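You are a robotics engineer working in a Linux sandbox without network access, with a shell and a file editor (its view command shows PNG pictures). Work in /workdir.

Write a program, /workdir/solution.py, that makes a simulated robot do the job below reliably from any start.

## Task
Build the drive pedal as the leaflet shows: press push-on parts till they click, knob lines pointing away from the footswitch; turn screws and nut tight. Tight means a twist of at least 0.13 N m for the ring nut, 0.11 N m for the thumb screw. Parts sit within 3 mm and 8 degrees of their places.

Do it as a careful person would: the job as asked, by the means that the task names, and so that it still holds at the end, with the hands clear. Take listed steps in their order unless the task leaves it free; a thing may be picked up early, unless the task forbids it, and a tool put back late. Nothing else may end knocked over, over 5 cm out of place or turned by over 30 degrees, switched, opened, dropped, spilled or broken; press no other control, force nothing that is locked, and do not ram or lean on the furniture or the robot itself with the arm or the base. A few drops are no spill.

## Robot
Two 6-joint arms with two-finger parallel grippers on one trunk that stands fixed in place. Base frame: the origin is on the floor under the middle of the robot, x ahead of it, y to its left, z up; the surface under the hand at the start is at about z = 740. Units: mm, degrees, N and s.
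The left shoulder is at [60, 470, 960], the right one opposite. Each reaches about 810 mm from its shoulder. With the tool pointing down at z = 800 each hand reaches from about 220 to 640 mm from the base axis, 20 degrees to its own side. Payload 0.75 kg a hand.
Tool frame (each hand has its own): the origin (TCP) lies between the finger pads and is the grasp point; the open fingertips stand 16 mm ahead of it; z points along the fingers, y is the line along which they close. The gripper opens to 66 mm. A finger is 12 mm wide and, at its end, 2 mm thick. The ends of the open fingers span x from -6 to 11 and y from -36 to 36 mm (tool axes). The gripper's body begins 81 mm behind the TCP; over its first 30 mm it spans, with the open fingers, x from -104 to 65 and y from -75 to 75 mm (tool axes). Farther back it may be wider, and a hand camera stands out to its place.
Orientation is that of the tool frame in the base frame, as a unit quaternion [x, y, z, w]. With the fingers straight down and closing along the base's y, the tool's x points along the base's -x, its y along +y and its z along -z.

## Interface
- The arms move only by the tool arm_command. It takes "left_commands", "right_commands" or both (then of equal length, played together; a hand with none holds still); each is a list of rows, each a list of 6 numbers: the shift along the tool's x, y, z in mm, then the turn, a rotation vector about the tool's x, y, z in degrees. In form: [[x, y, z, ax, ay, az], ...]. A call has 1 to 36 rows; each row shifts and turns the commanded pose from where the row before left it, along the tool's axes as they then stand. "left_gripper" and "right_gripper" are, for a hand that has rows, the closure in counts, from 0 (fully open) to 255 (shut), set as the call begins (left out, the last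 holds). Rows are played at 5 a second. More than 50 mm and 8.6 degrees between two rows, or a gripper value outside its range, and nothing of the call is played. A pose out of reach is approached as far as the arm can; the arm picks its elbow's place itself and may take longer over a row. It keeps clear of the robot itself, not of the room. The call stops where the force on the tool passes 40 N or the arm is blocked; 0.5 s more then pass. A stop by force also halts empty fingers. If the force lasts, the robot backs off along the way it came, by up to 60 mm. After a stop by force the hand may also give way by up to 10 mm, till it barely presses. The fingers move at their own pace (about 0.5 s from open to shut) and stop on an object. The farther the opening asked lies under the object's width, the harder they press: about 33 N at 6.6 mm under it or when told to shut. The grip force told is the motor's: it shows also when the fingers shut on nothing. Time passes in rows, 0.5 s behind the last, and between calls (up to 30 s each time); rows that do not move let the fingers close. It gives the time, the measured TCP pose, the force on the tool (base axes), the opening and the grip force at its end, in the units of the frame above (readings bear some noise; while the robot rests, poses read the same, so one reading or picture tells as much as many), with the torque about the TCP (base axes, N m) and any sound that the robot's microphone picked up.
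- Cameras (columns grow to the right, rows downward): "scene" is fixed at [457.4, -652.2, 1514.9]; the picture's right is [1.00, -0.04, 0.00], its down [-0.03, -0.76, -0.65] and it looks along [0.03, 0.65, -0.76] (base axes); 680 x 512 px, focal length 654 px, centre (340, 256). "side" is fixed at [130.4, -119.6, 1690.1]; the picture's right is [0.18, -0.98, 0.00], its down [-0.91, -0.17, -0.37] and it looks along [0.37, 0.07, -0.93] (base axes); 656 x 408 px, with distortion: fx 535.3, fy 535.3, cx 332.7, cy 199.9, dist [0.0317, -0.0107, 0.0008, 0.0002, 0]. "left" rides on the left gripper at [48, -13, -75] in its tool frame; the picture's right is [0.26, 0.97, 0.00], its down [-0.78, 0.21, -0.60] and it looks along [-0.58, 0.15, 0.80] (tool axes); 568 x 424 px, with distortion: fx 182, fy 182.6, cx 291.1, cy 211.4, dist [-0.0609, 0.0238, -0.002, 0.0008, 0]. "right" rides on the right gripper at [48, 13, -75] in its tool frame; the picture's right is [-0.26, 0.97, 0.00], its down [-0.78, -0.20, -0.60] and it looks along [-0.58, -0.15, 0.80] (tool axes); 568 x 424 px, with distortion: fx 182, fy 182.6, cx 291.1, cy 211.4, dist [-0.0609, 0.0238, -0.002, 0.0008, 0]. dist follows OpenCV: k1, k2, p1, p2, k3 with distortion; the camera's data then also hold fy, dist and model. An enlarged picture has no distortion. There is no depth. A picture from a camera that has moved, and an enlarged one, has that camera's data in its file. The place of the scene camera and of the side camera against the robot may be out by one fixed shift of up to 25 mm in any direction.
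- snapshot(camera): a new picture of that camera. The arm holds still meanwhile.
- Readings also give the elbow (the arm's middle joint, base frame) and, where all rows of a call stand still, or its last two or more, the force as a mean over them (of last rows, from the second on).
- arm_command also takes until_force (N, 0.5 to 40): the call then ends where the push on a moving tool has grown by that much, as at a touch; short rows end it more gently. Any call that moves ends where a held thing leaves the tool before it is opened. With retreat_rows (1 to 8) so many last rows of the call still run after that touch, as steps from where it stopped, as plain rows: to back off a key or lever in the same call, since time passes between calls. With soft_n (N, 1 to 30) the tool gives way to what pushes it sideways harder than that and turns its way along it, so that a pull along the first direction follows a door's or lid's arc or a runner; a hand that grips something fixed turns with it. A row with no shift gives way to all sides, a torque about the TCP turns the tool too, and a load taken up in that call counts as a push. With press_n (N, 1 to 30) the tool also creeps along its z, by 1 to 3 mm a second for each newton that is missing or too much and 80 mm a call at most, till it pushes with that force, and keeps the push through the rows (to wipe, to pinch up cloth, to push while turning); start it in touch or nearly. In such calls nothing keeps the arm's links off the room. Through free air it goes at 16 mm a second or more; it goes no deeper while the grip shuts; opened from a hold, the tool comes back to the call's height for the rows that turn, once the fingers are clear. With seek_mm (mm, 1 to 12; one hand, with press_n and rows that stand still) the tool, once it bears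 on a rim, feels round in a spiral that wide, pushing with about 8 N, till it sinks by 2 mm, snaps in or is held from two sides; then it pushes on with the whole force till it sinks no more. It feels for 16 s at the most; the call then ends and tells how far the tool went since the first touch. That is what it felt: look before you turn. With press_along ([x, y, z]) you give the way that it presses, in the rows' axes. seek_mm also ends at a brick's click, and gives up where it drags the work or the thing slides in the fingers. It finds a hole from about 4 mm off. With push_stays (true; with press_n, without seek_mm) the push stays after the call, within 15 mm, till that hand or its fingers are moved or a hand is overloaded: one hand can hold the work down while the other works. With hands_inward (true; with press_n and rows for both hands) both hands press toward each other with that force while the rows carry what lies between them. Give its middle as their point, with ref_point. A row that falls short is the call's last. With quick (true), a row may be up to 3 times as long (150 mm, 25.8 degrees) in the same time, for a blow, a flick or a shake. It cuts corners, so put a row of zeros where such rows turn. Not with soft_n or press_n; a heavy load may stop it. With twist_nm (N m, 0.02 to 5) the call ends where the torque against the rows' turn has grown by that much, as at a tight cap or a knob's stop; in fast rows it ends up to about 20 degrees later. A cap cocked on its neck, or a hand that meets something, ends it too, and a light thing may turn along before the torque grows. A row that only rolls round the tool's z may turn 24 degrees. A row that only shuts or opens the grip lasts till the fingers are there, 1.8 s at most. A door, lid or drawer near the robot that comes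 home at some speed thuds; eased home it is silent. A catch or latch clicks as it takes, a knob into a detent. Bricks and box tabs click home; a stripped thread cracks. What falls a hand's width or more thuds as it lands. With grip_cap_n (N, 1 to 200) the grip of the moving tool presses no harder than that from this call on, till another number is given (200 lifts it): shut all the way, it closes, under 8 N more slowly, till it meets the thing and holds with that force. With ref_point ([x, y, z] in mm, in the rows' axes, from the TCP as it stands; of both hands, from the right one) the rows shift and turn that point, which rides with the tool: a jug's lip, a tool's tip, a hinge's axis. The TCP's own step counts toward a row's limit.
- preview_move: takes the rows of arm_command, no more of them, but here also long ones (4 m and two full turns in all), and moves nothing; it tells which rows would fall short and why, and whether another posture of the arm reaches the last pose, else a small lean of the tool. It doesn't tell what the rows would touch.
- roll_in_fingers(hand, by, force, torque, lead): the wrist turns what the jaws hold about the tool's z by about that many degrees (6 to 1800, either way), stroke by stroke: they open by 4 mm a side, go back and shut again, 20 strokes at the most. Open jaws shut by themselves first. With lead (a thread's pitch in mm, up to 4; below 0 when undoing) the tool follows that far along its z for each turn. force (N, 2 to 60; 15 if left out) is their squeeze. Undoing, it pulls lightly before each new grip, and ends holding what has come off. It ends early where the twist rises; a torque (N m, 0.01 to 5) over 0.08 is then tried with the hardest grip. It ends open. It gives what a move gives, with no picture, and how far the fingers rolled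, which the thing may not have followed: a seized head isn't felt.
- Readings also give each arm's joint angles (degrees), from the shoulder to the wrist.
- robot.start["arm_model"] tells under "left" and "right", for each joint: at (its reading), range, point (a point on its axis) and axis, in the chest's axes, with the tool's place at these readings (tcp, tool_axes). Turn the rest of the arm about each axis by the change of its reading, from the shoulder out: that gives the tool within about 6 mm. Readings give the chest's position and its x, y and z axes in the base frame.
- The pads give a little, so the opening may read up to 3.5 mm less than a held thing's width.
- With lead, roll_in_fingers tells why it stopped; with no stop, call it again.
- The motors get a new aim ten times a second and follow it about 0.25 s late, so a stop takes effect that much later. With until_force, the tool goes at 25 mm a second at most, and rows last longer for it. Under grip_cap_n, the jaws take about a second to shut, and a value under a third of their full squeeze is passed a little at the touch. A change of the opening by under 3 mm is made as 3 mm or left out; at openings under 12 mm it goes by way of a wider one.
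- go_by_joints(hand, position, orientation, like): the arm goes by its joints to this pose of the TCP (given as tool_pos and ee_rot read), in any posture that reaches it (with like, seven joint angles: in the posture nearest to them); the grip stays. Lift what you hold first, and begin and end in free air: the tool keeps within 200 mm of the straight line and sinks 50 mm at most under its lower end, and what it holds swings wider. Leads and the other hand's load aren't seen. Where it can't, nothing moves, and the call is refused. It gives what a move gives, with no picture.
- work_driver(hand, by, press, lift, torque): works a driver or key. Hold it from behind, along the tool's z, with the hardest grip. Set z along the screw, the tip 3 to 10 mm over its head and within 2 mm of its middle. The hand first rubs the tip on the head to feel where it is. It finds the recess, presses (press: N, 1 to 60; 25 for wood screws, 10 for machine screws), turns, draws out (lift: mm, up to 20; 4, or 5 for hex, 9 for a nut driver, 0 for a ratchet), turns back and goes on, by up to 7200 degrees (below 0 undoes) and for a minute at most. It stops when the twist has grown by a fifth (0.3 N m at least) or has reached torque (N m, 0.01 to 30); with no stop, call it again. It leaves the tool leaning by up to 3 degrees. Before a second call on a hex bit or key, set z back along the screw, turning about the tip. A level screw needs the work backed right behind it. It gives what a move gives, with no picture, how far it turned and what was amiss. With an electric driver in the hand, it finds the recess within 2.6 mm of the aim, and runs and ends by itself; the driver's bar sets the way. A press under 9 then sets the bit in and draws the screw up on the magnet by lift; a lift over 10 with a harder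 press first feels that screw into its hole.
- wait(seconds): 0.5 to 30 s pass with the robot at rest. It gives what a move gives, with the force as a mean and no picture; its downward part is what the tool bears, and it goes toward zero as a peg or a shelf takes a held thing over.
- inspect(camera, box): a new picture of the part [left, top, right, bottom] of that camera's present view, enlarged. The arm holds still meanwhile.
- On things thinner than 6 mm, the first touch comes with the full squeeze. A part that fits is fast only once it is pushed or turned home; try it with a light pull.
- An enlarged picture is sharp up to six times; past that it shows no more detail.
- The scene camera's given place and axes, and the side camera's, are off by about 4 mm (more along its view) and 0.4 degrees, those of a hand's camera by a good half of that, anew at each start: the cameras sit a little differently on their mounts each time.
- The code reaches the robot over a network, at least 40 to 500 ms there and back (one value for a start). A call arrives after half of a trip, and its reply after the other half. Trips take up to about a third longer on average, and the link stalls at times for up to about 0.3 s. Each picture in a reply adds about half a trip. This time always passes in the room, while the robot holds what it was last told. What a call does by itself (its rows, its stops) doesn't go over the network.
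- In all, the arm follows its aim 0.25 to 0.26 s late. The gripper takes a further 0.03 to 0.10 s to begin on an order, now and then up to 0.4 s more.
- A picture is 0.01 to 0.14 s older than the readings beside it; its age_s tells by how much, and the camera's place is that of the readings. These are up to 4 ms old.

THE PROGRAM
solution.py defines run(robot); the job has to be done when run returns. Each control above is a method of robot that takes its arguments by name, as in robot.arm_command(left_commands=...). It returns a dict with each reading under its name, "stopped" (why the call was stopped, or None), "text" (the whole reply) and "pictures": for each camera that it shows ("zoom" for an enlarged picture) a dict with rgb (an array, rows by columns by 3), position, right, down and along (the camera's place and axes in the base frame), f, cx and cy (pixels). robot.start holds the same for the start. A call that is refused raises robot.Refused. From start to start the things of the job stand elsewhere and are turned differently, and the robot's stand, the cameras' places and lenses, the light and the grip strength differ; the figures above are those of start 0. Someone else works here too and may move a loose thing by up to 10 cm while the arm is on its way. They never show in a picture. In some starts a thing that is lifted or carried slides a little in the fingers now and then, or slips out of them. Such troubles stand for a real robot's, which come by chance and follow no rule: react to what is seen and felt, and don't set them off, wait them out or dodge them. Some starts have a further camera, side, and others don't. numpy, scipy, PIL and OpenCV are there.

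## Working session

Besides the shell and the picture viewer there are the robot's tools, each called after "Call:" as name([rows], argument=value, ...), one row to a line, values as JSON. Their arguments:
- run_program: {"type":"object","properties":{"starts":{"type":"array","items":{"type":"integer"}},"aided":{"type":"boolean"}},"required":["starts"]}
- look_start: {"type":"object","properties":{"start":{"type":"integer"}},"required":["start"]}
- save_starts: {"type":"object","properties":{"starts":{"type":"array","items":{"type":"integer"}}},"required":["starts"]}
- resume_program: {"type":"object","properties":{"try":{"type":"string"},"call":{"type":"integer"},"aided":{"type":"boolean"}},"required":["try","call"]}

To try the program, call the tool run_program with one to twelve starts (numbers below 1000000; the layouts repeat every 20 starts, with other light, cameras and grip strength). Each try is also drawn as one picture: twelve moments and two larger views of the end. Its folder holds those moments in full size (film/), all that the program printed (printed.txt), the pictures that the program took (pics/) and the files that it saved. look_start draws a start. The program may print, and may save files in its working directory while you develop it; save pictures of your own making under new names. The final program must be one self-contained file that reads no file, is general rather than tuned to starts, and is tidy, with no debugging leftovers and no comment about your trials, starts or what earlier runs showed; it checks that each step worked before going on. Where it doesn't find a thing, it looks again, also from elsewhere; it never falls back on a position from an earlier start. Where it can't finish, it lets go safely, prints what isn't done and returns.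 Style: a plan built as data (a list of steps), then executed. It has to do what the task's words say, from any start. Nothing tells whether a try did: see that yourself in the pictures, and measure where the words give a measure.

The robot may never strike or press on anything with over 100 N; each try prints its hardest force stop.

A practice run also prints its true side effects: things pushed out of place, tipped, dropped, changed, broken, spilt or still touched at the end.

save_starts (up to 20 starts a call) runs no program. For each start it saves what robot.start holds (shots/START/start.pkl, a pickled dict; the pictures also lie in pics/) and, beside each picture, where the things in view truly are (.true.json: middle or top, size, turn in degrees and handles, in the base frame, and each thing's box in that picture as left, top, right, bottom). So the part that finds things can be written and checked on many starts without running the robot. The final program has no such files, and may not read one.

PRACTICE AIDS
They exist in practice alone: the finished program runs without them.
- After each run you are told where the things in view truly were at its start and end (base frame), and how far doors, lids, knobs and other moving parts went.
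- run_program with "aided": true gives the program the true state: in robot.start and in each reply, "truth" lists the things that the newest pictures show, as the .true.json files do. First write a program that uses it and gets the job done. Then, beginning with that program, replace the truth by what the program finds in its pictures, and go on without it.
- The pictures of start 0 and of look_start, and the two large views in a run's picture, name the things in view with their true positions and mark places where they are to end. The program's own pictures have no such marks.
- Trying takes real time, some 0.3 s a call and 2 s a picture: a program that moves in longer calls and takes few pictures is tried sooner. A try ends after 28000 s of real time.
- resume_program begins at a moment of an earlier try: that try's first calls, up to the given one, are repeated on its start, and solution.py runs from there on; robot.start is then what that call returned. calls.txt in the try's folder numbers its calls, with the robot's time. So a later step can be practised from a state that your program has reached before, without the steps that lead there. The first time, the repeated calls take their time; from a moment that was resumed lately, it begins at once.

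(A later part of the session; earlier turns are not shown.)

```bash
cd /workdir; cat dev/world.py dev/arm.py
```

```text
from vis import *  # DEV
from devlog import note, say  # DEV


# ---------------------------------------------------------------- what is known of the poses

MATCH = 0.45


class Body:
    """A frame that rides on its parent. Its place there is six numbers of the world's estimate."""

    def __init__(self, world, name, parent, local, doubt, shape=None):
        self.world, self.name, self.shape = world, name, shape
        self.index = slice(len(world.cover), len(world.cover) + 6)
        world.cover = np.pad(world.cover, (0, 6))
        world.bodies.append(self)
        self.known, self.misses, self.seat = True, 0, None
        self.attach(parent, local, doubt)

    def attach(self, parent, local, doubt):
        """Sets the place anew, with standard errors along and about the parent's axes."""
        self.parent, self.local = parent, np.array(local, float)
        self.world.cover[self.index] = self.world.cover[:, self.index] = 0
        self.loosen(doubt)

    def put(self, parent, pose, doubt):
        self.attach(parent, pose if parent is None else inverse(parent.pose) @ pose, doubt)

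    def loosen(self, doubt):
        self.world.cover[self.index, self.index] += np.diag(np.square(np.repeat(doubt, 6 // len(doubt))))

    @property
    def pose(self):
        return self.local if self.parent is None else self.parent.pose @ self.local

    @property
    def middle(self):
        return apply(self.pose, self.shape.middle)

    def slopes(self, pivot):
        """The body's shift at the pivot and its turn, for each number of the estimate."""
        if self.parent is None:
            slopes, axes = np.zeros((6, len(self.world.cover))), np.eye(3)
        else:
            slopes, axes = self.parent.slopes(pivot), self.parent.pose[:3, :3]
        swing = np.cross(axes.T, pivot - self.pose[:3, 3]).T * DEG
        slopes[:, self.index] = np.block([[axes, swing], [np.zeros((3, 3)), axes]])
        return slopes

    def correct(self, step):
        self.local = nudged(self.local, step)


def blur_floor(outline, ray):
    """The covariance below which one picture cannot tell the pose of a thing with this outline."""
    size = math.sqrt((outline ** 2).sum(1).mean())
    return block_diag(0.08 ** 2 * np.eye(3) + np.outer(ray, ray) * (0.12 / size) ** 2, (0.03 + 4 / size) ** 2 * np.eye(3))


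class World:
    """All poses, the arms' errors and the cameras' mounts, as one Gaussian estimate."""

    def __init__(self):
        self.cover, self.bodies, self.arms, self.parts = np.zeros((0, 0)), [], [], []
        self.clicked = False
        self.room = Body(self, 'room', None, np.eye(4), [0], room_shape())
        self.verbose, self.views, self.last = 1, [], ''  # DEV

    def hear(self, reply):
        self.clicked |= any(sound in reply.get('heard', '') for sound in ('snap', 'click'))
        for arm in self.arms:
            arm.read(reply)
        return reply

    def fade(self, body, keep, doubt):
        """Lets a small error that changes with the posture become partly unknown again."""
        body.local = nudged(np.eye(4), keep * difference(body.local, np.eye(4)))
        self.cover[body.index] *= keep
        self.cover[:, body.index] *= keep
        body.loosen(doubt * math.sqrt(1 - keep * keep))

    def solids(self, *but):
        return [body for body in self.bodies if body.shape is not None and body.known and body not in but]

    def standing(self, *but):
        """The solids other than these, the hands, what they hold, and what is fitted to that."""
        moving = [*but, *[body for arm in self.arms for body in (arm.hand, *arm.fingers, arm.held)]]
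        return self.solids(*moving, *[part for part in self.parts if part.seat and part.parent in moving and not part.parent.seat])

    def veils(self, view, *but):
        """What may hide an edge in this view; the fingers with a margin, but not the camera's own mount."""
        return [(body.shape, inverse(body.pose), 0.6 if body.shape.hulls else -0.15) for body in self.solids(self.room, *but)
                if body.shape.clearance(apply(inverse(body.pose), view.eye[None]), 12.0) >= 12]

    def doubt(self, body, other, pivot):
        """The covariance of one body's shift and turn against another."""
        slopes = body.slopes(pivot) - other.slopes(pivot)
        return slopes @ self.cover @ slopes.T

    def learn(self, slopes, cover, step, learnt):
        """Takes in that the motion with these slopes and this covariance was found to be the step."""
        gain = self.cover @ slopes.T
        change = gain @ np.linalg.solve(cover, step)
        self.cover = self.cover - gain @ learnt @ np.linalg.solve(np.eye(len(step)) + cover @ learnt, gain.T)
        self.cover = (self.cover + self.cover.T) / 2
        for body in self.bodies:
            body.correct(change[body.index])
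        for arm in self.arms:
            arm.joints.loosen([0.04 * norm(change[arm.joints.index])])

    def sighted(self, view, bodies):
        """For those of the bodies that the view shows: what a fit needs, their slopes and their least doubt."""
        found = {}
        for body in bodies:
            veils = self.veils(view, body)
            points = view.outline(body.shape, body.pose, veils)[0]
            if len(points) >= 20:
                pivot = points.mean(0)
                found[body] = ((body.shape, body.pose, pivot, veils), body.slopes(pivot) - view.camera.slopes(pivot),
                               blur_floor(points - pivot, pivot - view.eye), len(points))
        return found

    def trial(self, view, sighted):
        """Fits the bodies together: how well each matched, and what would be learnt."""
        items, slopes, floors, _ = zip(*sighted.values())
        rows = np.vstack(slopes)
        cover = rows @ self.cover @ rows.T + block_diag(*floors)
        step, learnt, matched = fit_outlines(view, items, cover)
        surprise = step @ np.linalg.solve(cover, step)
        self.last = ' '.join(f'{b.name}:{m:.2f}/{norm(s[:3]):.1f}' for b, m, s in zip(sighted, matched, step.reshape(-1, 6))) + f' chi {surprise:.0f}'  # DEV
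        return matched * (0.5 if surprise > 40 + 12 * len(items) else 1), (rows, cover, step, learnt)

    def fit(self, view, bodies):
        """Corrects the estimate by the bodies' edges in the view; tells for those in sight how well they matched."""
        sighted, shares = self.sighted(view, bodies), {}
        while sighted:
            matched, lesson = self.trial(view, sighted)
            shares.update(zip(sighted, matched))
            if matched.min() >= MATCH:
                self.learn(*lesson)
                view.pose = view.camera.pose
                break
            del sighted[list(sighted)[matched.argmin()]]
        return shares
from world import *  # DEV
import devlog  # DEV


# ---------------------------------------------------------------- the arms

SHOULDERS = {'left': np.array([60.0, 470, 960]), 'right': np.array([60.0, -470, 960])}
UPPER_ARM, FOREARM, WRIST_TO_TOOL = np.array([59.55, 0, 300]), 300.0, 199.7
TIP = frame((3.4, 0, 15))
LOWEST, HIGHEST = np.array([-165, -95, 24, -165, 16, -166.0]), np.array([165, 68.5, 165, 165, 120, 166.0])
SAG = np.array([0, 0.0029, 0.0015, 0.0027, 0.0027, 0])
STICKING = np.array([0.12, 0.45, 0.28, 0.08, 0.08, 0.08])
STIFFNESS = np.array([43, 265, 227, 78, 37, 10.4]) * 1000 * DEG
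PACE = np.array([1.6, 1.6, 1.4, 0.9, 1, 0.7])
SLACK = np.array([0.2, 0.05])
FULL_OPENING = 66.0


class Trouble(Exception):
    """A step did not go as it should."""


def chain(shoulder, q):
    """A point and the axis of each joint, and the pose of the fingertips."""
    upper = rz(q[0]) @ ry(q[1])
    fore = upper @ ry(q[2] - 90)
    twisted = fore @ rx(q[3])
    tool = twisted @ ry(q[4]) @ rx(q[5]) @ ry(90)
    elbow = shoulder + upper @ UPPER_ARM
    wrist = elbow + FOREARM * fore[:, 0]
    points = np.array([shoulder, shoulder, elbow, wrist, wrist, wrist])
    axes = np.array([EZ, upper[:, 1], upper[:, 1], fore[:, 0], twisted[:, 1], tool[:, 2]])
    return points, axes, frame(wrist + WRIST_TO_TOOL * tool[:, 2], tool) @ TIP


def jacobian(points, axes, pivot):
    return np.vstack([np.cross(axes, pivot - points).T * DEG, axes.T])


def postures(shoulder, poses):
    """The joint angles for fingertip poses; not a number where they are too far."""
    tools = np.asarray(poses) @ inverse(TIP)
    wrist = tools[..., :3, 3] - WRIST_TO_TOOL * tools[..., :3, 2] - shoulder
    waist, out, up = np.arctan2(wrist[..., 1], wrist[..., 0]), np.hypot(wrist[..., 0], wrist[..., 1]), wrist[..., 2]
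    span, upper, crook = np.hypot(out, up), norm(UPPER_ARM), math.atan2(UPPER_ARM[0], UPPER_ARM[2])
    with np.errstate(invalid='ignore'):
        lift = np.arctan2(out, up) - np.arccos((upper ** 2 + span ** 2 - FOREARM ** 2) / (2 * upper * span)) - crook
        elbow = np.pi - np.arccos((upper ** 2 + FOREARM ** 2 - span ** 2) / (2 * upper * FOREARM)) + crook
    pitch = lift + elbow - np.pi / 2
    ahead = np.stack([np.cos(waist) * np.cos(pitch), np.sin(waist) * np.cos(pitch), -np.sin(pitch)], -1)
    aside = np.stack([-np.sin(waist), np.cos(waist), 0 * waist], -1)
    w = np.stack([ahead, aside, np.cross(ahead, aside)], -2) @ tools[..., :3, :3] @ ry(-90)
    return np.stack([waist, lift, elbow, np.arctan2(w[..., 1, 0], -w[..., 2, 0]), np.arccos(w[..., 0, 0].clip(-1, 1)),
                     np.arctan2(w[..., 0, 1], w[..., 0, 2])], -1) / DEG


def leeway(q):
    """How many degrees these postures keep from the nearest limit."""
    return np.nan_to_num(np.minimum(q - LOWEST, HIGHEST - q).min(-1), nan=-90)


def between(start, end, share):
    return nudged(start, difference(end, start) * share)


def eased(length, stride):
    """The shares of a way for rows that start and end gently."""
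    count = int(math.ceil(1.4 * length / stride + 0.01))
    even = np.arange(1, count + 1) / count
    return even - 0.7 * np.sin(2 * np.pi * even) / (2 * np.pi)


class Joints(Body):
    """The fingertips' pose by the motors' readings; its six numbers are the joints' zero errors."""

    def __init__(self, world, side):
        super().__init__(world, side + ' arm', None, np.eye(4), [1.5])
        self.shoulder, self.reading, self.zero = SHOULDERS[side], np.zeros(6), np.zeros(6)

    def slopes(self, pivot):
        slopes = np.zeros((6, len(self.world.cover)))
        slopes[:, self.index] = jacobian(self.points, self.axes, pivot)
        return slopes

    def correct(self, step):
        self.zero = self.zero + step
        self.points, self.axes, self.local = chain(self.shoulder, self.reading + self.zero)


class Arm:
    """One arm with its gripper and camera. Its joints are soft and stick, so it steers them by their readings."""

    def __init__(self, robot, world, side):
        self.robot, self.world, self.side, self.shoulder = robot, world, side, SHOULDERS[side]
        self.signs = np.array([1, 1, 1, 1, 1, 1] if side == 'right' else [-1, 1, 1, -1, 1, -1])
        self.joints = Joints(world, side)
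        self.hand = Body(world, side + ' hand', self.joints, np.eye(4), SLACK, palm_shape())
        self.fingers = [Body(world, side + ' finger', self.hand, np.eye(4), [0], finger_shape(k)) for k in (-1, 1)]
        self.gap, self.aim, self.trim, self.held = -1.0, None, np.zeros((3, 6)), None
        self.astray, self.pressing, self.move, self.played = True, False, None, 0.0
        self.read(robot.start)
        self.lens = robot.start['pictures'][side]
        self.camera = Body(world, side + ' camera', self.hand, inverse(self.hand.pose) @ camera_pose(self.lens), [2.5, 0.25])

    @property
    def q(self):
        return self.joints.reading

    @property
    def pose(self):
        return self.hand.pose

    def read(self, reply):
        """Takes the joint angles from a reply, sharpened by the tool's pose in it."""
        q = np.delete(reply[self.side + '_joint angles'], 2) * self.signs
        told = frame(reply[self.side + '_tool_pos'], Rotation.from_quat(reply[self.side + '_ee_rot']).as_matrix()) @ TIP
        points, axes, pose = chain(self.shoulder, q)
        slopes = jacobian(points, axes, pose[:3, 3])
        q = q + np.linalg.solve(slopes.T @ slopes + 2.5 * np.eye(6), slopes.T @ difference(told, pose))
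        self.world.fade(self.hand, math.exp(-norm(q - self.q) / 40), SLACK)
        self.joints.reading, self.force = q, norm(reply[self.side + '_wrist_force'])
        self.twist = np.dot(reply[self.side + '_moment'], pose[:3, 2])
        self.joints.correct(np.zeros(6))
        if abs(reply[self.side + '_finger_gap'] - self.gap) > 0.25:
            self.gap = reply[self.side + '_finger_gap']
            for finger, k in zip(self.fingers, (-1, 1)):
                finger.attach(self.hand, frame((0, k * self.gap / 2, 0)), [0.03, 0.15, 0.03, 0.05, 0.05, 0.05])

    def postures(self, poses):
        """The readings at which the fingertips truly have these poses."""
        return postures(self.shoulder, np.asarray(poses) @ inverse(self.hand.local)) - self.joints.zero

    def pose_at(self, q):
        return chain(self.shoulder, q + self.joints.zero)[2] @ self.hand.local

    def aim_for(self, q, ways=np.zeros(6, int), force=np.zeros(3)):
        """The aim that brings the joints to q from these sides, against their weight, friction and a force."""
        points, axes, pose = chain(self.shoulder, q)
        weight = np.cross(points[5] + 95 * axes[5] - points, -EZ)
        load = (axes * np.cross(pose[:3, 3] - points, force)).sum(1) / STIFFNESS - SAG * (axes * weight).sum(1)
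        friction = STICKING + [0, 0.55 * abs(load[1]), 0, 0, 0, 0]
        return q + load + friction * ways + self.trim[ways, np.arange(6)]

    def aims_along(self, path, force=np.zeros(3)):
        """The aims that lead through the postures and then leave the joints free of strain."""
        steps = np.diff([self.q, *path], axis=0)
        ways = np.where(np.abs(steps) > 0.002, np.sign(steps), 0).astype(int)
        aims = [self.aim_for(q, way, force) for q, way in zip([self.q, *path], [ways[0], *ways])]
        return aims + [aims[-1]] * 2, ways[-1]

    def rows(self, aims):
        """The rows of arm_command that lead through the aims."""
        rows, last = [], chain(self.shoulder, self.aim)[2] @ inverse(TIP)
        for aim in aims:
            start, end = last, chain(self.shoulder, aim)[2] @ inverse(TIP)
            step = difference(end, start)
            count = int(max(norm(step[:3]) / 49, norm(step[3:]) / 8.4)) + 1
            self.played += norm(step[:3]) + 2 * norm(step[3:])
            for k in range(1, count + 1):
                pose = between(start, end, k / count)
                row, last = inverse(last) @ pose, pose
                rows.append([float(value) for value in (*row[:3, 3], *turn_vector(row[:3, :3]))])
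        self.aim, self.pressing = aims[-1], False
        return rows

    def play(self, aims, opening=None, **options):
        play({self: aims}, {self: opening}, **options)

    def anchor(self, q):
        """Goes by the joints to a posture, after which the aim is known again."""
        aim = self.aim_for(q)
        tool = chain(self.shoulder, aim)[2] @ inverse(TIP)
        self.world.hear(self.robot.go_by_joints(
            hand=self.side, position=tool[:3, 3].tolist(), orientation=Rotation.from_matrix(tool[:3, :3]).as_quat().tolist(),
            like=np.insert(aim * self.signs, 2, 0).tolist()))
        self.aim, self.astray, self.played = aim, False, 0.0

    def refresh(self, limit=330.0):
        """Rows add up small errors in the aim; after so many mm of them, sets it anew."""
        if self.played > limit:
            with contextlib.suppress(self.robot.Refused):
                self.anchor(self.q)

    def regain(self):
        """After a stop, lifts the hand clear and makes its aim known again."""
        self.play(self.aims_along(self.straight(shifted(self.pose, 35 * EZ), 8))[0])
        self.anchor(self.q)

    def follow(self, path, opening=None, learn=True):
        aims, ways = self.aims_along(path)
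        self.play([self.aim_for(self.q)] * (opening is not None) + aims + [self.aim_for(path[-1])], opening)
        if np.abs(path[-1] - self.q).max() > 4:
            self.astray = True
            say('lag', path[-1], self.q, path[0], len(path))  # DEV
            raise Trouble('the arm did not get to its place')
        if learn:
            miss = np.clip(path[-1] - self.q, -0.4, 0.4) * np.abs(ways)
            self.trim[ways, np.arange(6)] = np.clip(self.trim[ways, np.arange(6)] + 0.3 * miss, -0.45, 0.45)
            self.trim[0] = (self.trim[1] + self.trim[-1]) / 2

    def straight(self, goal, stride=15.0, start=None):
        """The postures along the straight way of the fingertips."""
        start = self.pose if start is None else start
        step = difference(goal, start)
        path = self.postures([between(start, goal, share) for share in eased(max(norm(step[:3]), 3 * norm(step[3:])), stride)])
        if not leeway(path).min() > -6:
            raise Trouble('the way is out of reach')
        return list(path)

    def settle(self, goal, within=0.3, pivot=None, tries=4):
        """Corrects with as few joints as will do, till the pivot (or the fingertips) is within so many mm."""
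        trim = self.trim.copy()
        self.refresh()
        for _ in range(tries):
            error = difference(goal, self.pose)
            point = self.pose[:3, 3] if pivot is None else apply(self.pose, pivot)
            error[:3] += np.cross(error[3:] * DEG, point - self.pose[:3, 3])
            scale = np.array([1, 1, 0.6, 0.25, 0.25, 0.25])
            print('   settle', error.round(2)) if self.world.verbose > 1 else None  # DEV
            if norm(error * scale) < within or self.force > 25:
                return
            slopes = jacobian(self.joints.points, self.joints.axes, point) * scale[:, None]
            best = (np.inf, None)
            for used in itertools.product((0, 1), repeat=6):
                part = slopes * used
                step = np.linalg.solve(part.T @ part + 1e-3 * np.eye(6), part.T @ (error * scale))
                cost = norm(error * scale - part @ step) ** 2 + np.dot(used, [0.06, 0.1, 0.06, 0.01, 0.01, 0.005])
                best = min(best, (cost, tuple(step)))
            self.follow([self.q + best[1]])
        self.trim = (self.trim + trim) / 2

    def go(self, goal, stride=15.0, within=None, opening=None, pivot=None):
        if within:
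            self.refresh()
        self.follow(self.straight(goal, stride), opening)
        if within:
            self.settle(goal, within, pivot)

    def press(self, goal, force, step):
        """Sinks by a step towards the goal and leans on what is in the way; gives the height that is left."""
        target = shifted(goal, max(self.pose[2, 3] - goal[2, 3] - step, 0) * EZ)
        before, end = self.postures([shifted(target, EZ), target])
        ways = np.where(np.abs(end - before) > 0.01, np.sign(end - before), 0).astype(int)
        first, last = self.aim if self.pressing else self.aim_for(self.q, ways), self.aim_for(end, ways, -force * EZ)
        self.play(list(np.linspace(first, last, int(np.abs((last - first) * PACE).max() / 0.5) + 3)) + [last] * 2)
        self.pressing = True
        return self.pose[2, 3] - goal[2, 3]

    def relax(self):
        """Takes the strain off the joints where they are."""
        end = self.aim_for(self.q)
        self.play(list(np.linspace(self.aim, end, int(np.abs((end - self.aim) * PACE).max() / 2) + 3)[1:]))

    def grip(self, opening, **options):
        """Sets the fingers and gives the gap that they come to."""
        self.play([self.aim] * 3, opening, **options)
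        return self.gap

    def look(self, point, radius):
        """An enlarged picture of the surroundings of a point."""
        lens, local = self.lens, apply(inverse(self.camera.pose), point)
        matrix = np.array([[lens['f'], 0, lens['cx']], [0, lens.get('fy', lens['f']), lens['cy']], [0, 0, 1]])
        middle = cv2.projectPoints(local[None], np.zeros(3), np.zeros(3), matrix, np.array(lens.get('dist', np.zeros(5))))[0]
        size = np.array(lens['rgb'].shape[1::-1])
        half = size / 2 * np.clip(2 * radius * lens['f'] / max(local[2], 20) / size[1], 1 / 6, 0.9)
        middle = np.clip(middle.ravel(), half + 1, size - half - 1)
        reply = self.robot.inspect(camera=self.side, box=np.r_[middle - half, middle + half].tolist())
        return View(reply['pictures']['zoom'], self.camera)


def play(aims, openings={}, **options):
    """Plays aims on one arm or both together."""
    rows = {arm: arm.rows(aims[arm]) for arm in aims}
    count, any_arm = max(map(len, rows.values())), next(iter(aims))
    for first in range(0, count, 36):
        orders = dict(options)
        for arm in rows:
            orders[arm.side + '_commands'] = (rows[arm] + [[0.0] * 6] * (count - len(rows[arm])))[first:first + 36]
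            if openings.get(arm) is not None:
                orders[arm.side + '_gripper'] = int(np.clip(round(255 * (1 - openings[arm] / FULL_OPENING)), 0, 255))
        reply = any_arm.world.hear(any_arm.robot.arm_command(**orders))
        [devlog.trace(arm) for arm in rows]  # DEV
        if reply['stopped'] or 'out of reach' in reply['text']:
            for arm in rows:
                arm.aim, arm.astray = arm.aim_for(arm.q), True
            raise Trouble(f"the arm was stopped ({reply['stopped'] or 'out of reach'})")
```

```bash
cd /workdir; cat dev/search.py dev/models.py
```

```text
from find import *  # DEV
import devlog  # DEV


# ---------------------------------------------------------------- looking for the parts

TABLE_GRID = [np.array([x, y, MAT_TOP]) for k, y in enumerate(range(-400, 201, 120))
              for x in (330, 450, 570, 690)[::(-1) ** k]]
RINGS = [radius * along(angle) for radius, step in ((0, 360), (95, 60), (190, 30)) for angle in range(0, 360, step)]


class Part(Body):
    """One of the kit's things. Once it is in its seat, it rides on what bears that; it is fast when it is home."""

    def __init__(self, world, kind, pose):
        super().__init__(world, kind.name, None, pose, [0], kind.shape)
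        self.kind, self.footing = kind, 0.0
        world.parts.append(self)
        self.lay(pose)

    @property
    def big(self):
        return self.shape.reach > 40

    def lay(self, pose, doubt=(3.5, 7)):
        mat = self.world.mat
        aboard = (np.abs(apply(inverse(mat.pose) @ pose, self.shape.middle)[:2]) < mat.shape.high[:2]).all()
        self.put(mat if aboard else None, pose, doubt)
        self.known, self.misses, self.seat, self.fast, self.lined = True, 0, None, False, False


def parts_of(world, name):
    return [part for part in world.parts if part.known and part.name == name]


def missing(world, kinds):
    return [kind for kind in kinds if len(parts_of(world, kind.name)) < kind.count]


def arms_for(world, point):
    """The arms on whose side the point lies."""
    return [arm for arm in world.arms if point[1] * np.sign(arm.shoulder[1]) > -130]


def register(world, view, *others):
    """Fits the view to the big things in it, and counts against those that it does not show where they should be."""
    held = [arm.held for arm in world.arms]
    bodies = [world.mat, world.plate] + [part for part in world.parts if part.known and part.big and part not in held + [*others]]
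    world.last = ''  # DEV
    devlog.keep(world, view, others) if others else None  # DEV
    shares = world.fit(view, bodies + [*others])
    for body in bodies:
        if body in shares and (shares[body] >= MATCH or shares[body] < 0.28):
            body.misses = 0 if shares[body] >= MATCH else body.misses + 1
    note(world, view, world.last)  # DEV
    return shares


def glance(world, point, distance, radius, arms=None, **wishes):
    view = behold(arms or arms_for(world, point), point, distance, radius, **wishes)
    register(world, view)
    return view


def lock_on(world, view, bodies, poses, doubt):
    """Tries poses for the first of the bodies, and keeps the one from which most edges match."""
    best = (0, None)
    for pose in poses:
        bodies[0].put(None, pose, doubt)
        sighted = world.sighted(view, bodies)
        if sighted:
            matched, (_, _, step, _) = world.trial(view, sighted)
            merit = np.dot(matched - 0.2, [entry[3] for entry in sighted.values()])
            if merit > best[0]:
                best = merit, shifted(pose, step[:3] * (1, 1, 0))
    bodies[0].put(None, poses[0] if best[1] is None else best[1], doubt)
    shares = world.fit(view, bodies)
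    return bodies[0] in shares and sorted(shares.values())[-2:][0] >= MATCH


def find_mat(world):
    """Finds the work mat by the base plate on it, or by the shell once that covers the plate."""
    fitted = [part for part in world.parts if part.seat and part.big]
    kind, expected = KINDS['shell' if any(part.name == 'shell' for part in fitted) else 'plate'], world.mat.pose
    for ring, arm in zip(RINGS, itertools.cycle(world.arms[::-1])):
        point = expected[:3, 3] + ring
        view = behold([arm], point, 310, 250, way=(0.4, -0.3 * np.sign(arm.shoulder[1]), -1))
        poses = [frame((*pose[:2, 3], MAT_TOP), rz(wrap(heading(pose[:3, 0]), 180)))
                 for pose in guesses(view, kind, point + (12 if kind.name == 'shell' else 5) * EZ, 130, 5)]
        world.plate.attach(world.mat, np.eye(4), [0.7, 0.7, 0.05, 0.05, 0.05, 0.4])
        found = lock_on(world, view, [world.mat, world.plate, *fitted], [expected, *poses], [12, 12, 0.1, 0.02, 0.02, 2.5])
        note(world, view, 'mat ' + world.last)  # DEV
        if found:
            world.mat.misses = world.plate.misses = 0
            return
    raise Trouble('the work mat is not to be seen')


def measure_mat(world):
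    """Finds the mat, and looks at it with both hands."""
    for part in world.parts:
        if not part.seat:
            part.loosen([1.5, 0.5])
    find_mat(world)
    for arm in world.arms[::-1]:
        side = np.sign(arm.shoulder[1])
        for y, distance, radius, way in ((20, 310, 260, (0.1, -0.5 * side, -1)), (80, 240, 190, (0.6, 0.1 * side, -1))):
            glance(world, apply(world.mat.pose, (0, side * y, 0)), distance, radius, [arm], way=way)


def find_leaflet(world):
    """Finds the leaflet's stand, so that the hands keep off it."""
    for y in (-170, -260, -80):
        view = behold(world.arms[1:], np.array([700, y, 780.0]), 260, 200, way=(1, 0.5, -1))
        register(world, view)
        poses = [frame((685, y, TABLE + 1)) for y in range(-120, 121, 20)]
        found = lock_on(world, view, [world.leaflet], poses, [10, 10, 0.5, 0.1, 0.5, 2])
        note(world, view, 'leaflet ' + world.last)  # DEV
        if found:
            return
    raise Trouble('the leaflet is not to be seen')


def spot_big(world, view, kind, point, radius):
    """Whether the one part of this kind is in the view near the point, and still there when seen from other sides."""
    found = Scene(world, view).recognise([kind], point, radius)
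    if not found or found[0] < 0.3:
        return False
    part = next((part for part in world.parts if part.kind is kind), None) or Part(world, kind, found[2])
    part.lay(found[2], (4, 4))
    part.footing = 0.0
    return locate(world, part)


def find_big(world, kind, centre):
    """Finds the shell, the circuit board or the battery in wide views, or in closer ones of patches of its colour."""
    for ring in RINGS[:7] + [1.3 * ring for ring in RINGS[7:]]:
        point = np.array([*(centre + 1.2 * ring)[:2].clip((280, -420), (650, 260)), MAT_TOP + 5])
        view = glance(world, point, 270, 110 + 0.6 * kind.shape.reach)
        if spot_big(world, view, kind, point, 60):
            return
        for patch in colour_patches(view, kind, point):
            with contextlib.suppress(Trouble):
                if spot_big(world, glance(world, patch, 100 + 1.5 * kind.shape.reach, 2 * kind.shape.reach), kind, patch, 15):
                    return
    raise Trouble(f'the {kind.name} is not to be seen')


def scan(world, view):
    """Enters the new parts that a view shows clearly; gives the other strange places, with merit and likely kind."""
    scene, leads, tried = Scene(world, view), [], []
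    scale = view.scale(view.on_level((view.width / 2, view.height / 2), MAT_TOP))
    spots = scene.spots(scale)
    while spots:
        tried.append(spots.pop(0))
        merit, kind, pose = scene.recognise(SMALL, tried[-1], 11, missing(world, SMALL)) or (0, None, None)
        place = apply(pose, kind.shape.middle) if kind else tried[-1]
        if any(norm((place - part.middle)[:2]) < 0.6 * part.shape.reach + 1 for part in world.parts if part.known and not part.big):
            continue
        if kind and merit > (0.21 if scale > 5 and missing(world, [kind]) else 0.55):
            scene.explain(Part(world, kind, pose))
            world.fit(view, world.parts[-1:])
            spots = [spot for spot in scene.spots(scale) if all(norm(spot - other) > 6 for other in tried)]
            note(world, view, f'new {kind.name} {merit:.2f} {place.round()}')  # DEV
        else:
            leads.append((merit - 0.1 * (place[2] > MAT_TOP + 12), kind, place))
    return leads


def follow_leads(world, leads, kinds, least, most):
    """Looks closely at the most promising of the strange places, while parts of these kinds are missing."""
    for _ in range(most):
        lacking = missing(world, kinds)
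        leads[:] = [lead for lead in leads if all(norm(lead[2] - part.middle) > 9 for part in world.parts if part.known)]
        leads.sort(key=lambda lead: lead[0] if lead[1] in lacking else 0.2 * min(lead[0], 0.3))
        if not lacking or not leads or (leads[-1][0] if leads[-1][1] in lacking else 0) < least:
            return
        place = leads.pop()[2]
        leads[:] = [lead for lead in leads if norm(lead[2] - place) > 15]
        with contextlib.suppress(Trouble):
            scan(world, glance(world, place, 130, 32))


def review(world, kinds):
    """While parts of these kinds are missing, looks anew at the loose ones, lest one was taken for another."""
    loose = [part for part in world.parts if part.known and not part.seat and part.shape.reach < 25]
    for part in sorted(loose, key=lambda part: part.kind.count - len(parts_of(world, part.name))):
        with contextlib.suppress(Trouble):
            if missing(world, kinds):
                view = glance(world, part.middle, 130, 32)
                part.known = False
                scan(world, view)
                part.known = all(norm(other.middle - part.middle) > 7 for other in world.parts if other.known)


def survey(world, kinds, points, thorough=False):
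    """Looks over these places, and then over the whole table from other sides, till all of the kinds are found."""
    for way, shift in ((-EZ, 0), ((0.5, 0.3, -1), (-50, 60, 0)), ((-0.3, -0.4, -1), (30, -50, 0))):
        leads = []
        for point in points:
            if not thorough and not missing(world, kinds):
                return
            with contextlib.suppress(Trouble):
                leads += scan(world, glance(world, point, 200, 85, way=way))
            follow_leads(world, leads, kinds, 0.2, 0 if thorough else 2)
        follow_leads(world, leads, kinds, -1, 14)
        review(world, kinds)
        points, thorough = [point + shift for point in TABLE_GRID], False
    if missing(world, kinds):
        raise Trouble(f'a {missing(world, kinds)[0].name} is not to be seen')


def search(world, kind):
    """Finds a missing part, beginning where one of its kind was last."""
    centre = [world.mat.middle, *[part.middle for part in world.parts if part.kind is kind and not part.known]][-1]
    if kind.shape.reach > 25:
        find_big(world, kind, centre)
    else:
        points = [np.array([*(centre + ring)[:2], MAT_TOP]) for ring in RINGS]
        survey(world, [kind], [point for point in points if 240 < point[0] < 740 and -500 < point[1] < 300])


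def read_line(view, part):
    """Turns a knob's pose so that its x runs along the line on its top, if the view shows that."""
    if part.name == 'knob' and angle_between(part.pose[:3, 2], view.eye - part.middle) < 65:
        line = knob_line(view, part.pose)
        say('line', line)  # DEV
        if line is not None:
            part.local, part.lined = part.local @ frame(rotation=rz(line)), True


def observe(world, view, part):
    """Fits a part in a close view, and settles which end is its foot. False if it is not there, None if that is unclear."""
    kind, share = part.kind, register(world, view, part).get(part)
    if share is None or share < MATCH:
        return None if share is None or share > 0.33 else False
    if kind.marked and not part.seat:
        veils = world.veils(view, part)
        for sign, pose in ((1, part.pose), (-1, flipped(part.shape, part.pose))):
            racked = pose[2, 2] > 0.8 and any(norm(apply(world.mat.pose, seat) - pose[:3, 3]) < 6 for seat in kind.seats)
            part.footing += sign * (foot_marks(view, veils, kind, pose) + 3 * racked)
        if part.footing < 0:
            part.local, part.footing = flipped(part.shape, part.local), -part.footing
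            part.loosen([0.5, 2])
            world.fit(view, [part])
    read_line(view, part)
    return True


def locate(world, part, arms=None):
    """Measures a loose part from two sides or more. False, and the part is forgotten, if it is not there."""
    kind, ways, good, misses = part.kind, [], 0, 0
    distance, radius = (190, 1.05 * part.shape.reach) if part.big else (125, part.shape.reach + 14)
    part.loosen([1, 3] if kind.round else [1, 1])
    part.lined = False
    for attempt in range(6):
        unsure = kind.marked and part.footing < 1 and not part.seat
        if good >= 2 and not unsure and (part.lined or part.name != 'knob' or part.pose[2, 2] < 0.9):
            return True
        way = -EZ + part.pose[:3, 2] * (1, 1, 0) * (-1) ** attempt * (unsure and attempt > 0)
        view = behold(arms or arms_for(world, part.middle), part.middle, distance, radius, way=way, unlike=ways[-2:], but=[part])
        ways.append(part.middle - view.eye)
        if observe(world, view, part):
            good += 1
            continue
        part.known = False
        found = Scene(world, view).recognise([kind], part.middle, 14)
        if found and found[0] > 0.15:
            part.lay(found[2])
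            part.footing = 0.0
            good = int(bool(observe(world, view, part)))
        else:
            misses += 1
            part.known = misses < 2
            if not part.known:
                return False
    part.known = good >= 2
    return part.known


def get_bearings(world):
    """Calibrates the hands and their cameras on the things themselves, and finds all the parts."""
    for arm in world.arms:
        arm.anchor(arm.postures(rest_pose(arm)))
        arm.grip(30)
        world.fit(arm.look(apply(arm.pose, (0, 0, -14)), 24), arm.fingers)
        arm.grip(FULL_OPENING)
    measure_mat(world)
    world.home = world.mat.pose
    for name, x, y in (('shell', 0, 100), ('board', 0, 186), ('battery', -100, 235)):
        if missing(world, [KINDS[name]]):
            find_big(world, KINDS[name], apply(world.mat.pose, (x, y, 0)))
    find_leaflet(world)
    survey(world, SMALL, TABLE_GRID, thorough=True)


def make_world(robot):
    world = World()
    world.arms = [Arm(robot, world, side) for side in ('left', 'right')]
    world.mat = Body(world, 'mat', None, frame((520, -60, MAT_TOP)), [0], mat_shape())
    world.plate = Body(world, 'plate', world.mat, np.eye(4), [0], plate_shape())
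    world.leaflet = Body(world, 'leaflet', None, frame((670, 0, TABLE)), [0], leaflet_shape())
    return world
from shape import *  # DEV


# ---------------------------------------------------------------- the kit and the hands

TABLE, MAT_TOP = 740.0, 749.0
RACK_HOLES = [(85, -70 - 38 * i, 12.1) for i in range(6)]
SCREW_HOLES = [(15, -203, 14), (15, -249, 14)]
PEGS = [(15, -90, 8), (15, -145, 8)]
POTS = [(26, 0), (47, -14.5), (47, 14.5)]


def mat_shape():
    s = Shape(3.0).block(-115, 115, -280, 280, -9, -0.4, 10)
    for sign in (-1, 1):
        s.block(sign * 106 - 5, sign * 106 + 5, -15, 15, 0, 4.5, 1, foot=False)
        s.block(sign * 45 - 4, sign * 45 + 4, 169, 203, 0, 8, 0.5, foot=False)
        for side in (-1, 1):
            s.block(sign * 70 - 10, sign * 70 + 10, side * 37 - 5, side * 37 + 5, 0, 5.6, 1, foot=False)
    s.block(72, 98, -275, -55, 0, 12, 2).block(2, 28, -264, -188, 0, 13.9, 2)
    for hole in RACK_HOLES:
        s.circle(*hole, 2.6)
    for hole in SCREW_HOLES:
        s.circle(*hole, 2.85)
    for x, y, z in PEGS:
        s.core(x, y, 8, 0, z).core(x, y, 5.5, 0, z + 4)
    return s


def plate_shape():
    s = Shape().block(-100, 100, -31, 31, 0, 6.8, 5, foot=False)
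    for x in (-90, 90):
        s.circle(x, 0, 6.85, 2.8)
    for x, y in [(-37, -19), (-37, 19), (2, -9), (2, 9), (68, -19), (68, 19), (72, 0)]:
        s.rod(x, y, 3.45, 7.2, 13, 0.5)
    for x, y in [(-37, 19), (72, 0)]:
        s.rod(x, y, 1.75, 13, 21, 0.7, foot=False)
    for x in (-77.3, -48.7):
        s.block(x - 0.75, x + 0.75, -16, 16, 7.1, 11.5)
    return s.block(-74, -52, -26.5, -25.05, 7.1, 20).block(-74, -52, 25.05, 26.5, 7.1, 12.8)


def board_shape():
    s = Shape().block(-61, 61, -25, 25, 0, 2, 2, foot=False)
    for x in (-26, -1):
        for y in (-18, 0, 18):
            s.rod(x, y, 5.52, 2.3, 6.9).circle(x, y, 7.1, 2.5)
    s.circle(57, 0, 2, 2.13).circle(-52, 19, 2, 2.13)
    s.rod(-49, 0, 9, 2.4, 25, 0.6).rod(-49, 0, 5.9, 25.1, 37.5, 0.5).rod(-49, 0, 4.4, 37.5, 48.8, 0.9, foot=False)
    for x, y in POTS:
        s.rod(x, y, 6.9, 2.4, 15.8, 0.5).rod(x, y, 2.96, 15.8, 40.8, 0.95, foot=False)
    return s


def shell_shape():
    s = Shape().block(-80.8, 80.8, -29, 29, 0, 33.8, 4)
    for sign in (-1, 1):
        s.block(sign * 90 - 9, sign * 90 + 9, -15, 15, 0, 2.5, 2, foot=False).circle(sign * 90, 0, 2.6, 3.25)
    s.circle(-34, 0, 33.9, 6.37).circle(-11, 0, 33.9, 4.2)
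    for x, y in POTS:
        s.circle(x + 15, y, 33.9, 3.6)
    return s


def battery_shape():
    s = Shape(1.2).block(-13, 13, -22, 24, 0, 17, 1)
    for x in (-13, 13):
        s.line((x, -10, 0), (x, -10, 17))
        for y in (-22, 24):
            s.line((x, y, 1), (x, y, 16))
    for z in (0, 17):
        s.line((-13, -10, z), (13, -10, z))
    return s.box(-10, 10, -24, -22, 5, 12)


def transistor_shape():
    return Shape(0.7).rod(0, 0, 5.1, 0, 0.8).rod(0, 0, 4.57, 0.8, 11.9, 1, foot=False).core(0, 0, 2.2, -4.6, 0)


def capacitor_shape():
    return Shape(0.7).rod(0, 0, 5.17, 1, 15, 1).circle(0, 0, 0, 4.15).core(0, 0, 4.15, 0, 1).core(0, 0, 2.2, -4.6, 0)


def lamp_shape():
    return Shape(0.7).rod(0, 0, 4.12, 0.1, 13.6).rod(0, 0, 3.5, 13.6, 23, 1.5, foot=False).core(0, 0, 2.2, -4.6, 0)


def screw_shape():
    head = Shape(0.7).rod(0, 0, 7.92, 0.5, 11.3, top=False).circle(0, 0, 11.9, 7.35).core(0, 0, 7.35, 0, 11.9)
    return head.core(0, 0, 2.5, -6.4, 0).core(0, 0, 1.5, -7.9, 0)


def washer_shape():
    return Shape(1.0).rod(0, 0, 11, 0.2, 2.7).circle(0, 0, 3, 6.4)


def nut_shape():
    return Shape(1.0).rod(0, 0, 9.5, 0, 8).circle(0, 0, 8, 6.25)


def knob_shape():
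    return Shape(0.9).rod(0, 0, 8.86, 0.1, 17, 0.95)


def cap_shape():
    return Shape(1.0).rod(0, 0, 10.95, 0, 9.3).core(0, 0, 5, 9.3, 11)


def finger_section(depth):
    """The x and y bounds of a finger, so far behind its tip; y counts from the tip's inner edge."""
    return -4.9 - 0.37 * depth, 5 + 0.197 * depth, -0.12 + 0.102 * depth, 1.4 + 0.448 * depth


def finger_corners(depth, side):
    x0, x1, y0, y1 = finger_section(depth)
    return np.array([(x, side * y, -depth) for x, y in ((x0, y0), (x1, y0), (x1, y1), (x0, y1))])


def finger_shape(side):
    tip, knee = finger_corners(0, side), finger_corners(53, side)
    s = Shape(0.7).hull(np.vstack([tip, knee])).line(tip[0], tip[1]).line(tip[2], tip[3])
    for k in range(4):
        s.line(tip[k], finger_corners(38, side)[k])
    return s.hull(np.vstack([knee, grid((-30, 25), (5.6 * side, 32 * side), (-62, -97))]))


def palm_shape():
    s = Shape().box(-45, 40, -75, 75, -130, -96).box(-108, -45, -36, 36, -150, -96).box(40, 62, -45, 45, -130, -96)
    return s.box(-60, 50, -50, 50, -215, -130)


def room_shape():
    """The table, the robot's own trunk, and the table's far corners, where other things lie."""
    s = Shape().box(130, 950, -660, 540, TABLE - 40, TABLE).box(-100, 197, -700, 700, TABLE, 848)
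    return s.box(490, 950, 295, 540, TABLE, 815).box(490, 950, -660, -485, TABLE, 815)


def leaflet_shape():
    s, up = Shape(5.0), unit((149, 0, 258))
    for rise in (0, 96, 184, 270, 299):
        s.line(rise * up - 208 * EY, rise * up + 208 * EY)
    for y in (-212, -101.5, 0, 101.5, 212):
        s.line(8 * up + y * EY, 270 * up + y * EY)
    return s.hull([corner + y * EY for corner in (0 * up, 299 * up, 180 * EX) for y in (-212, 212)])
```

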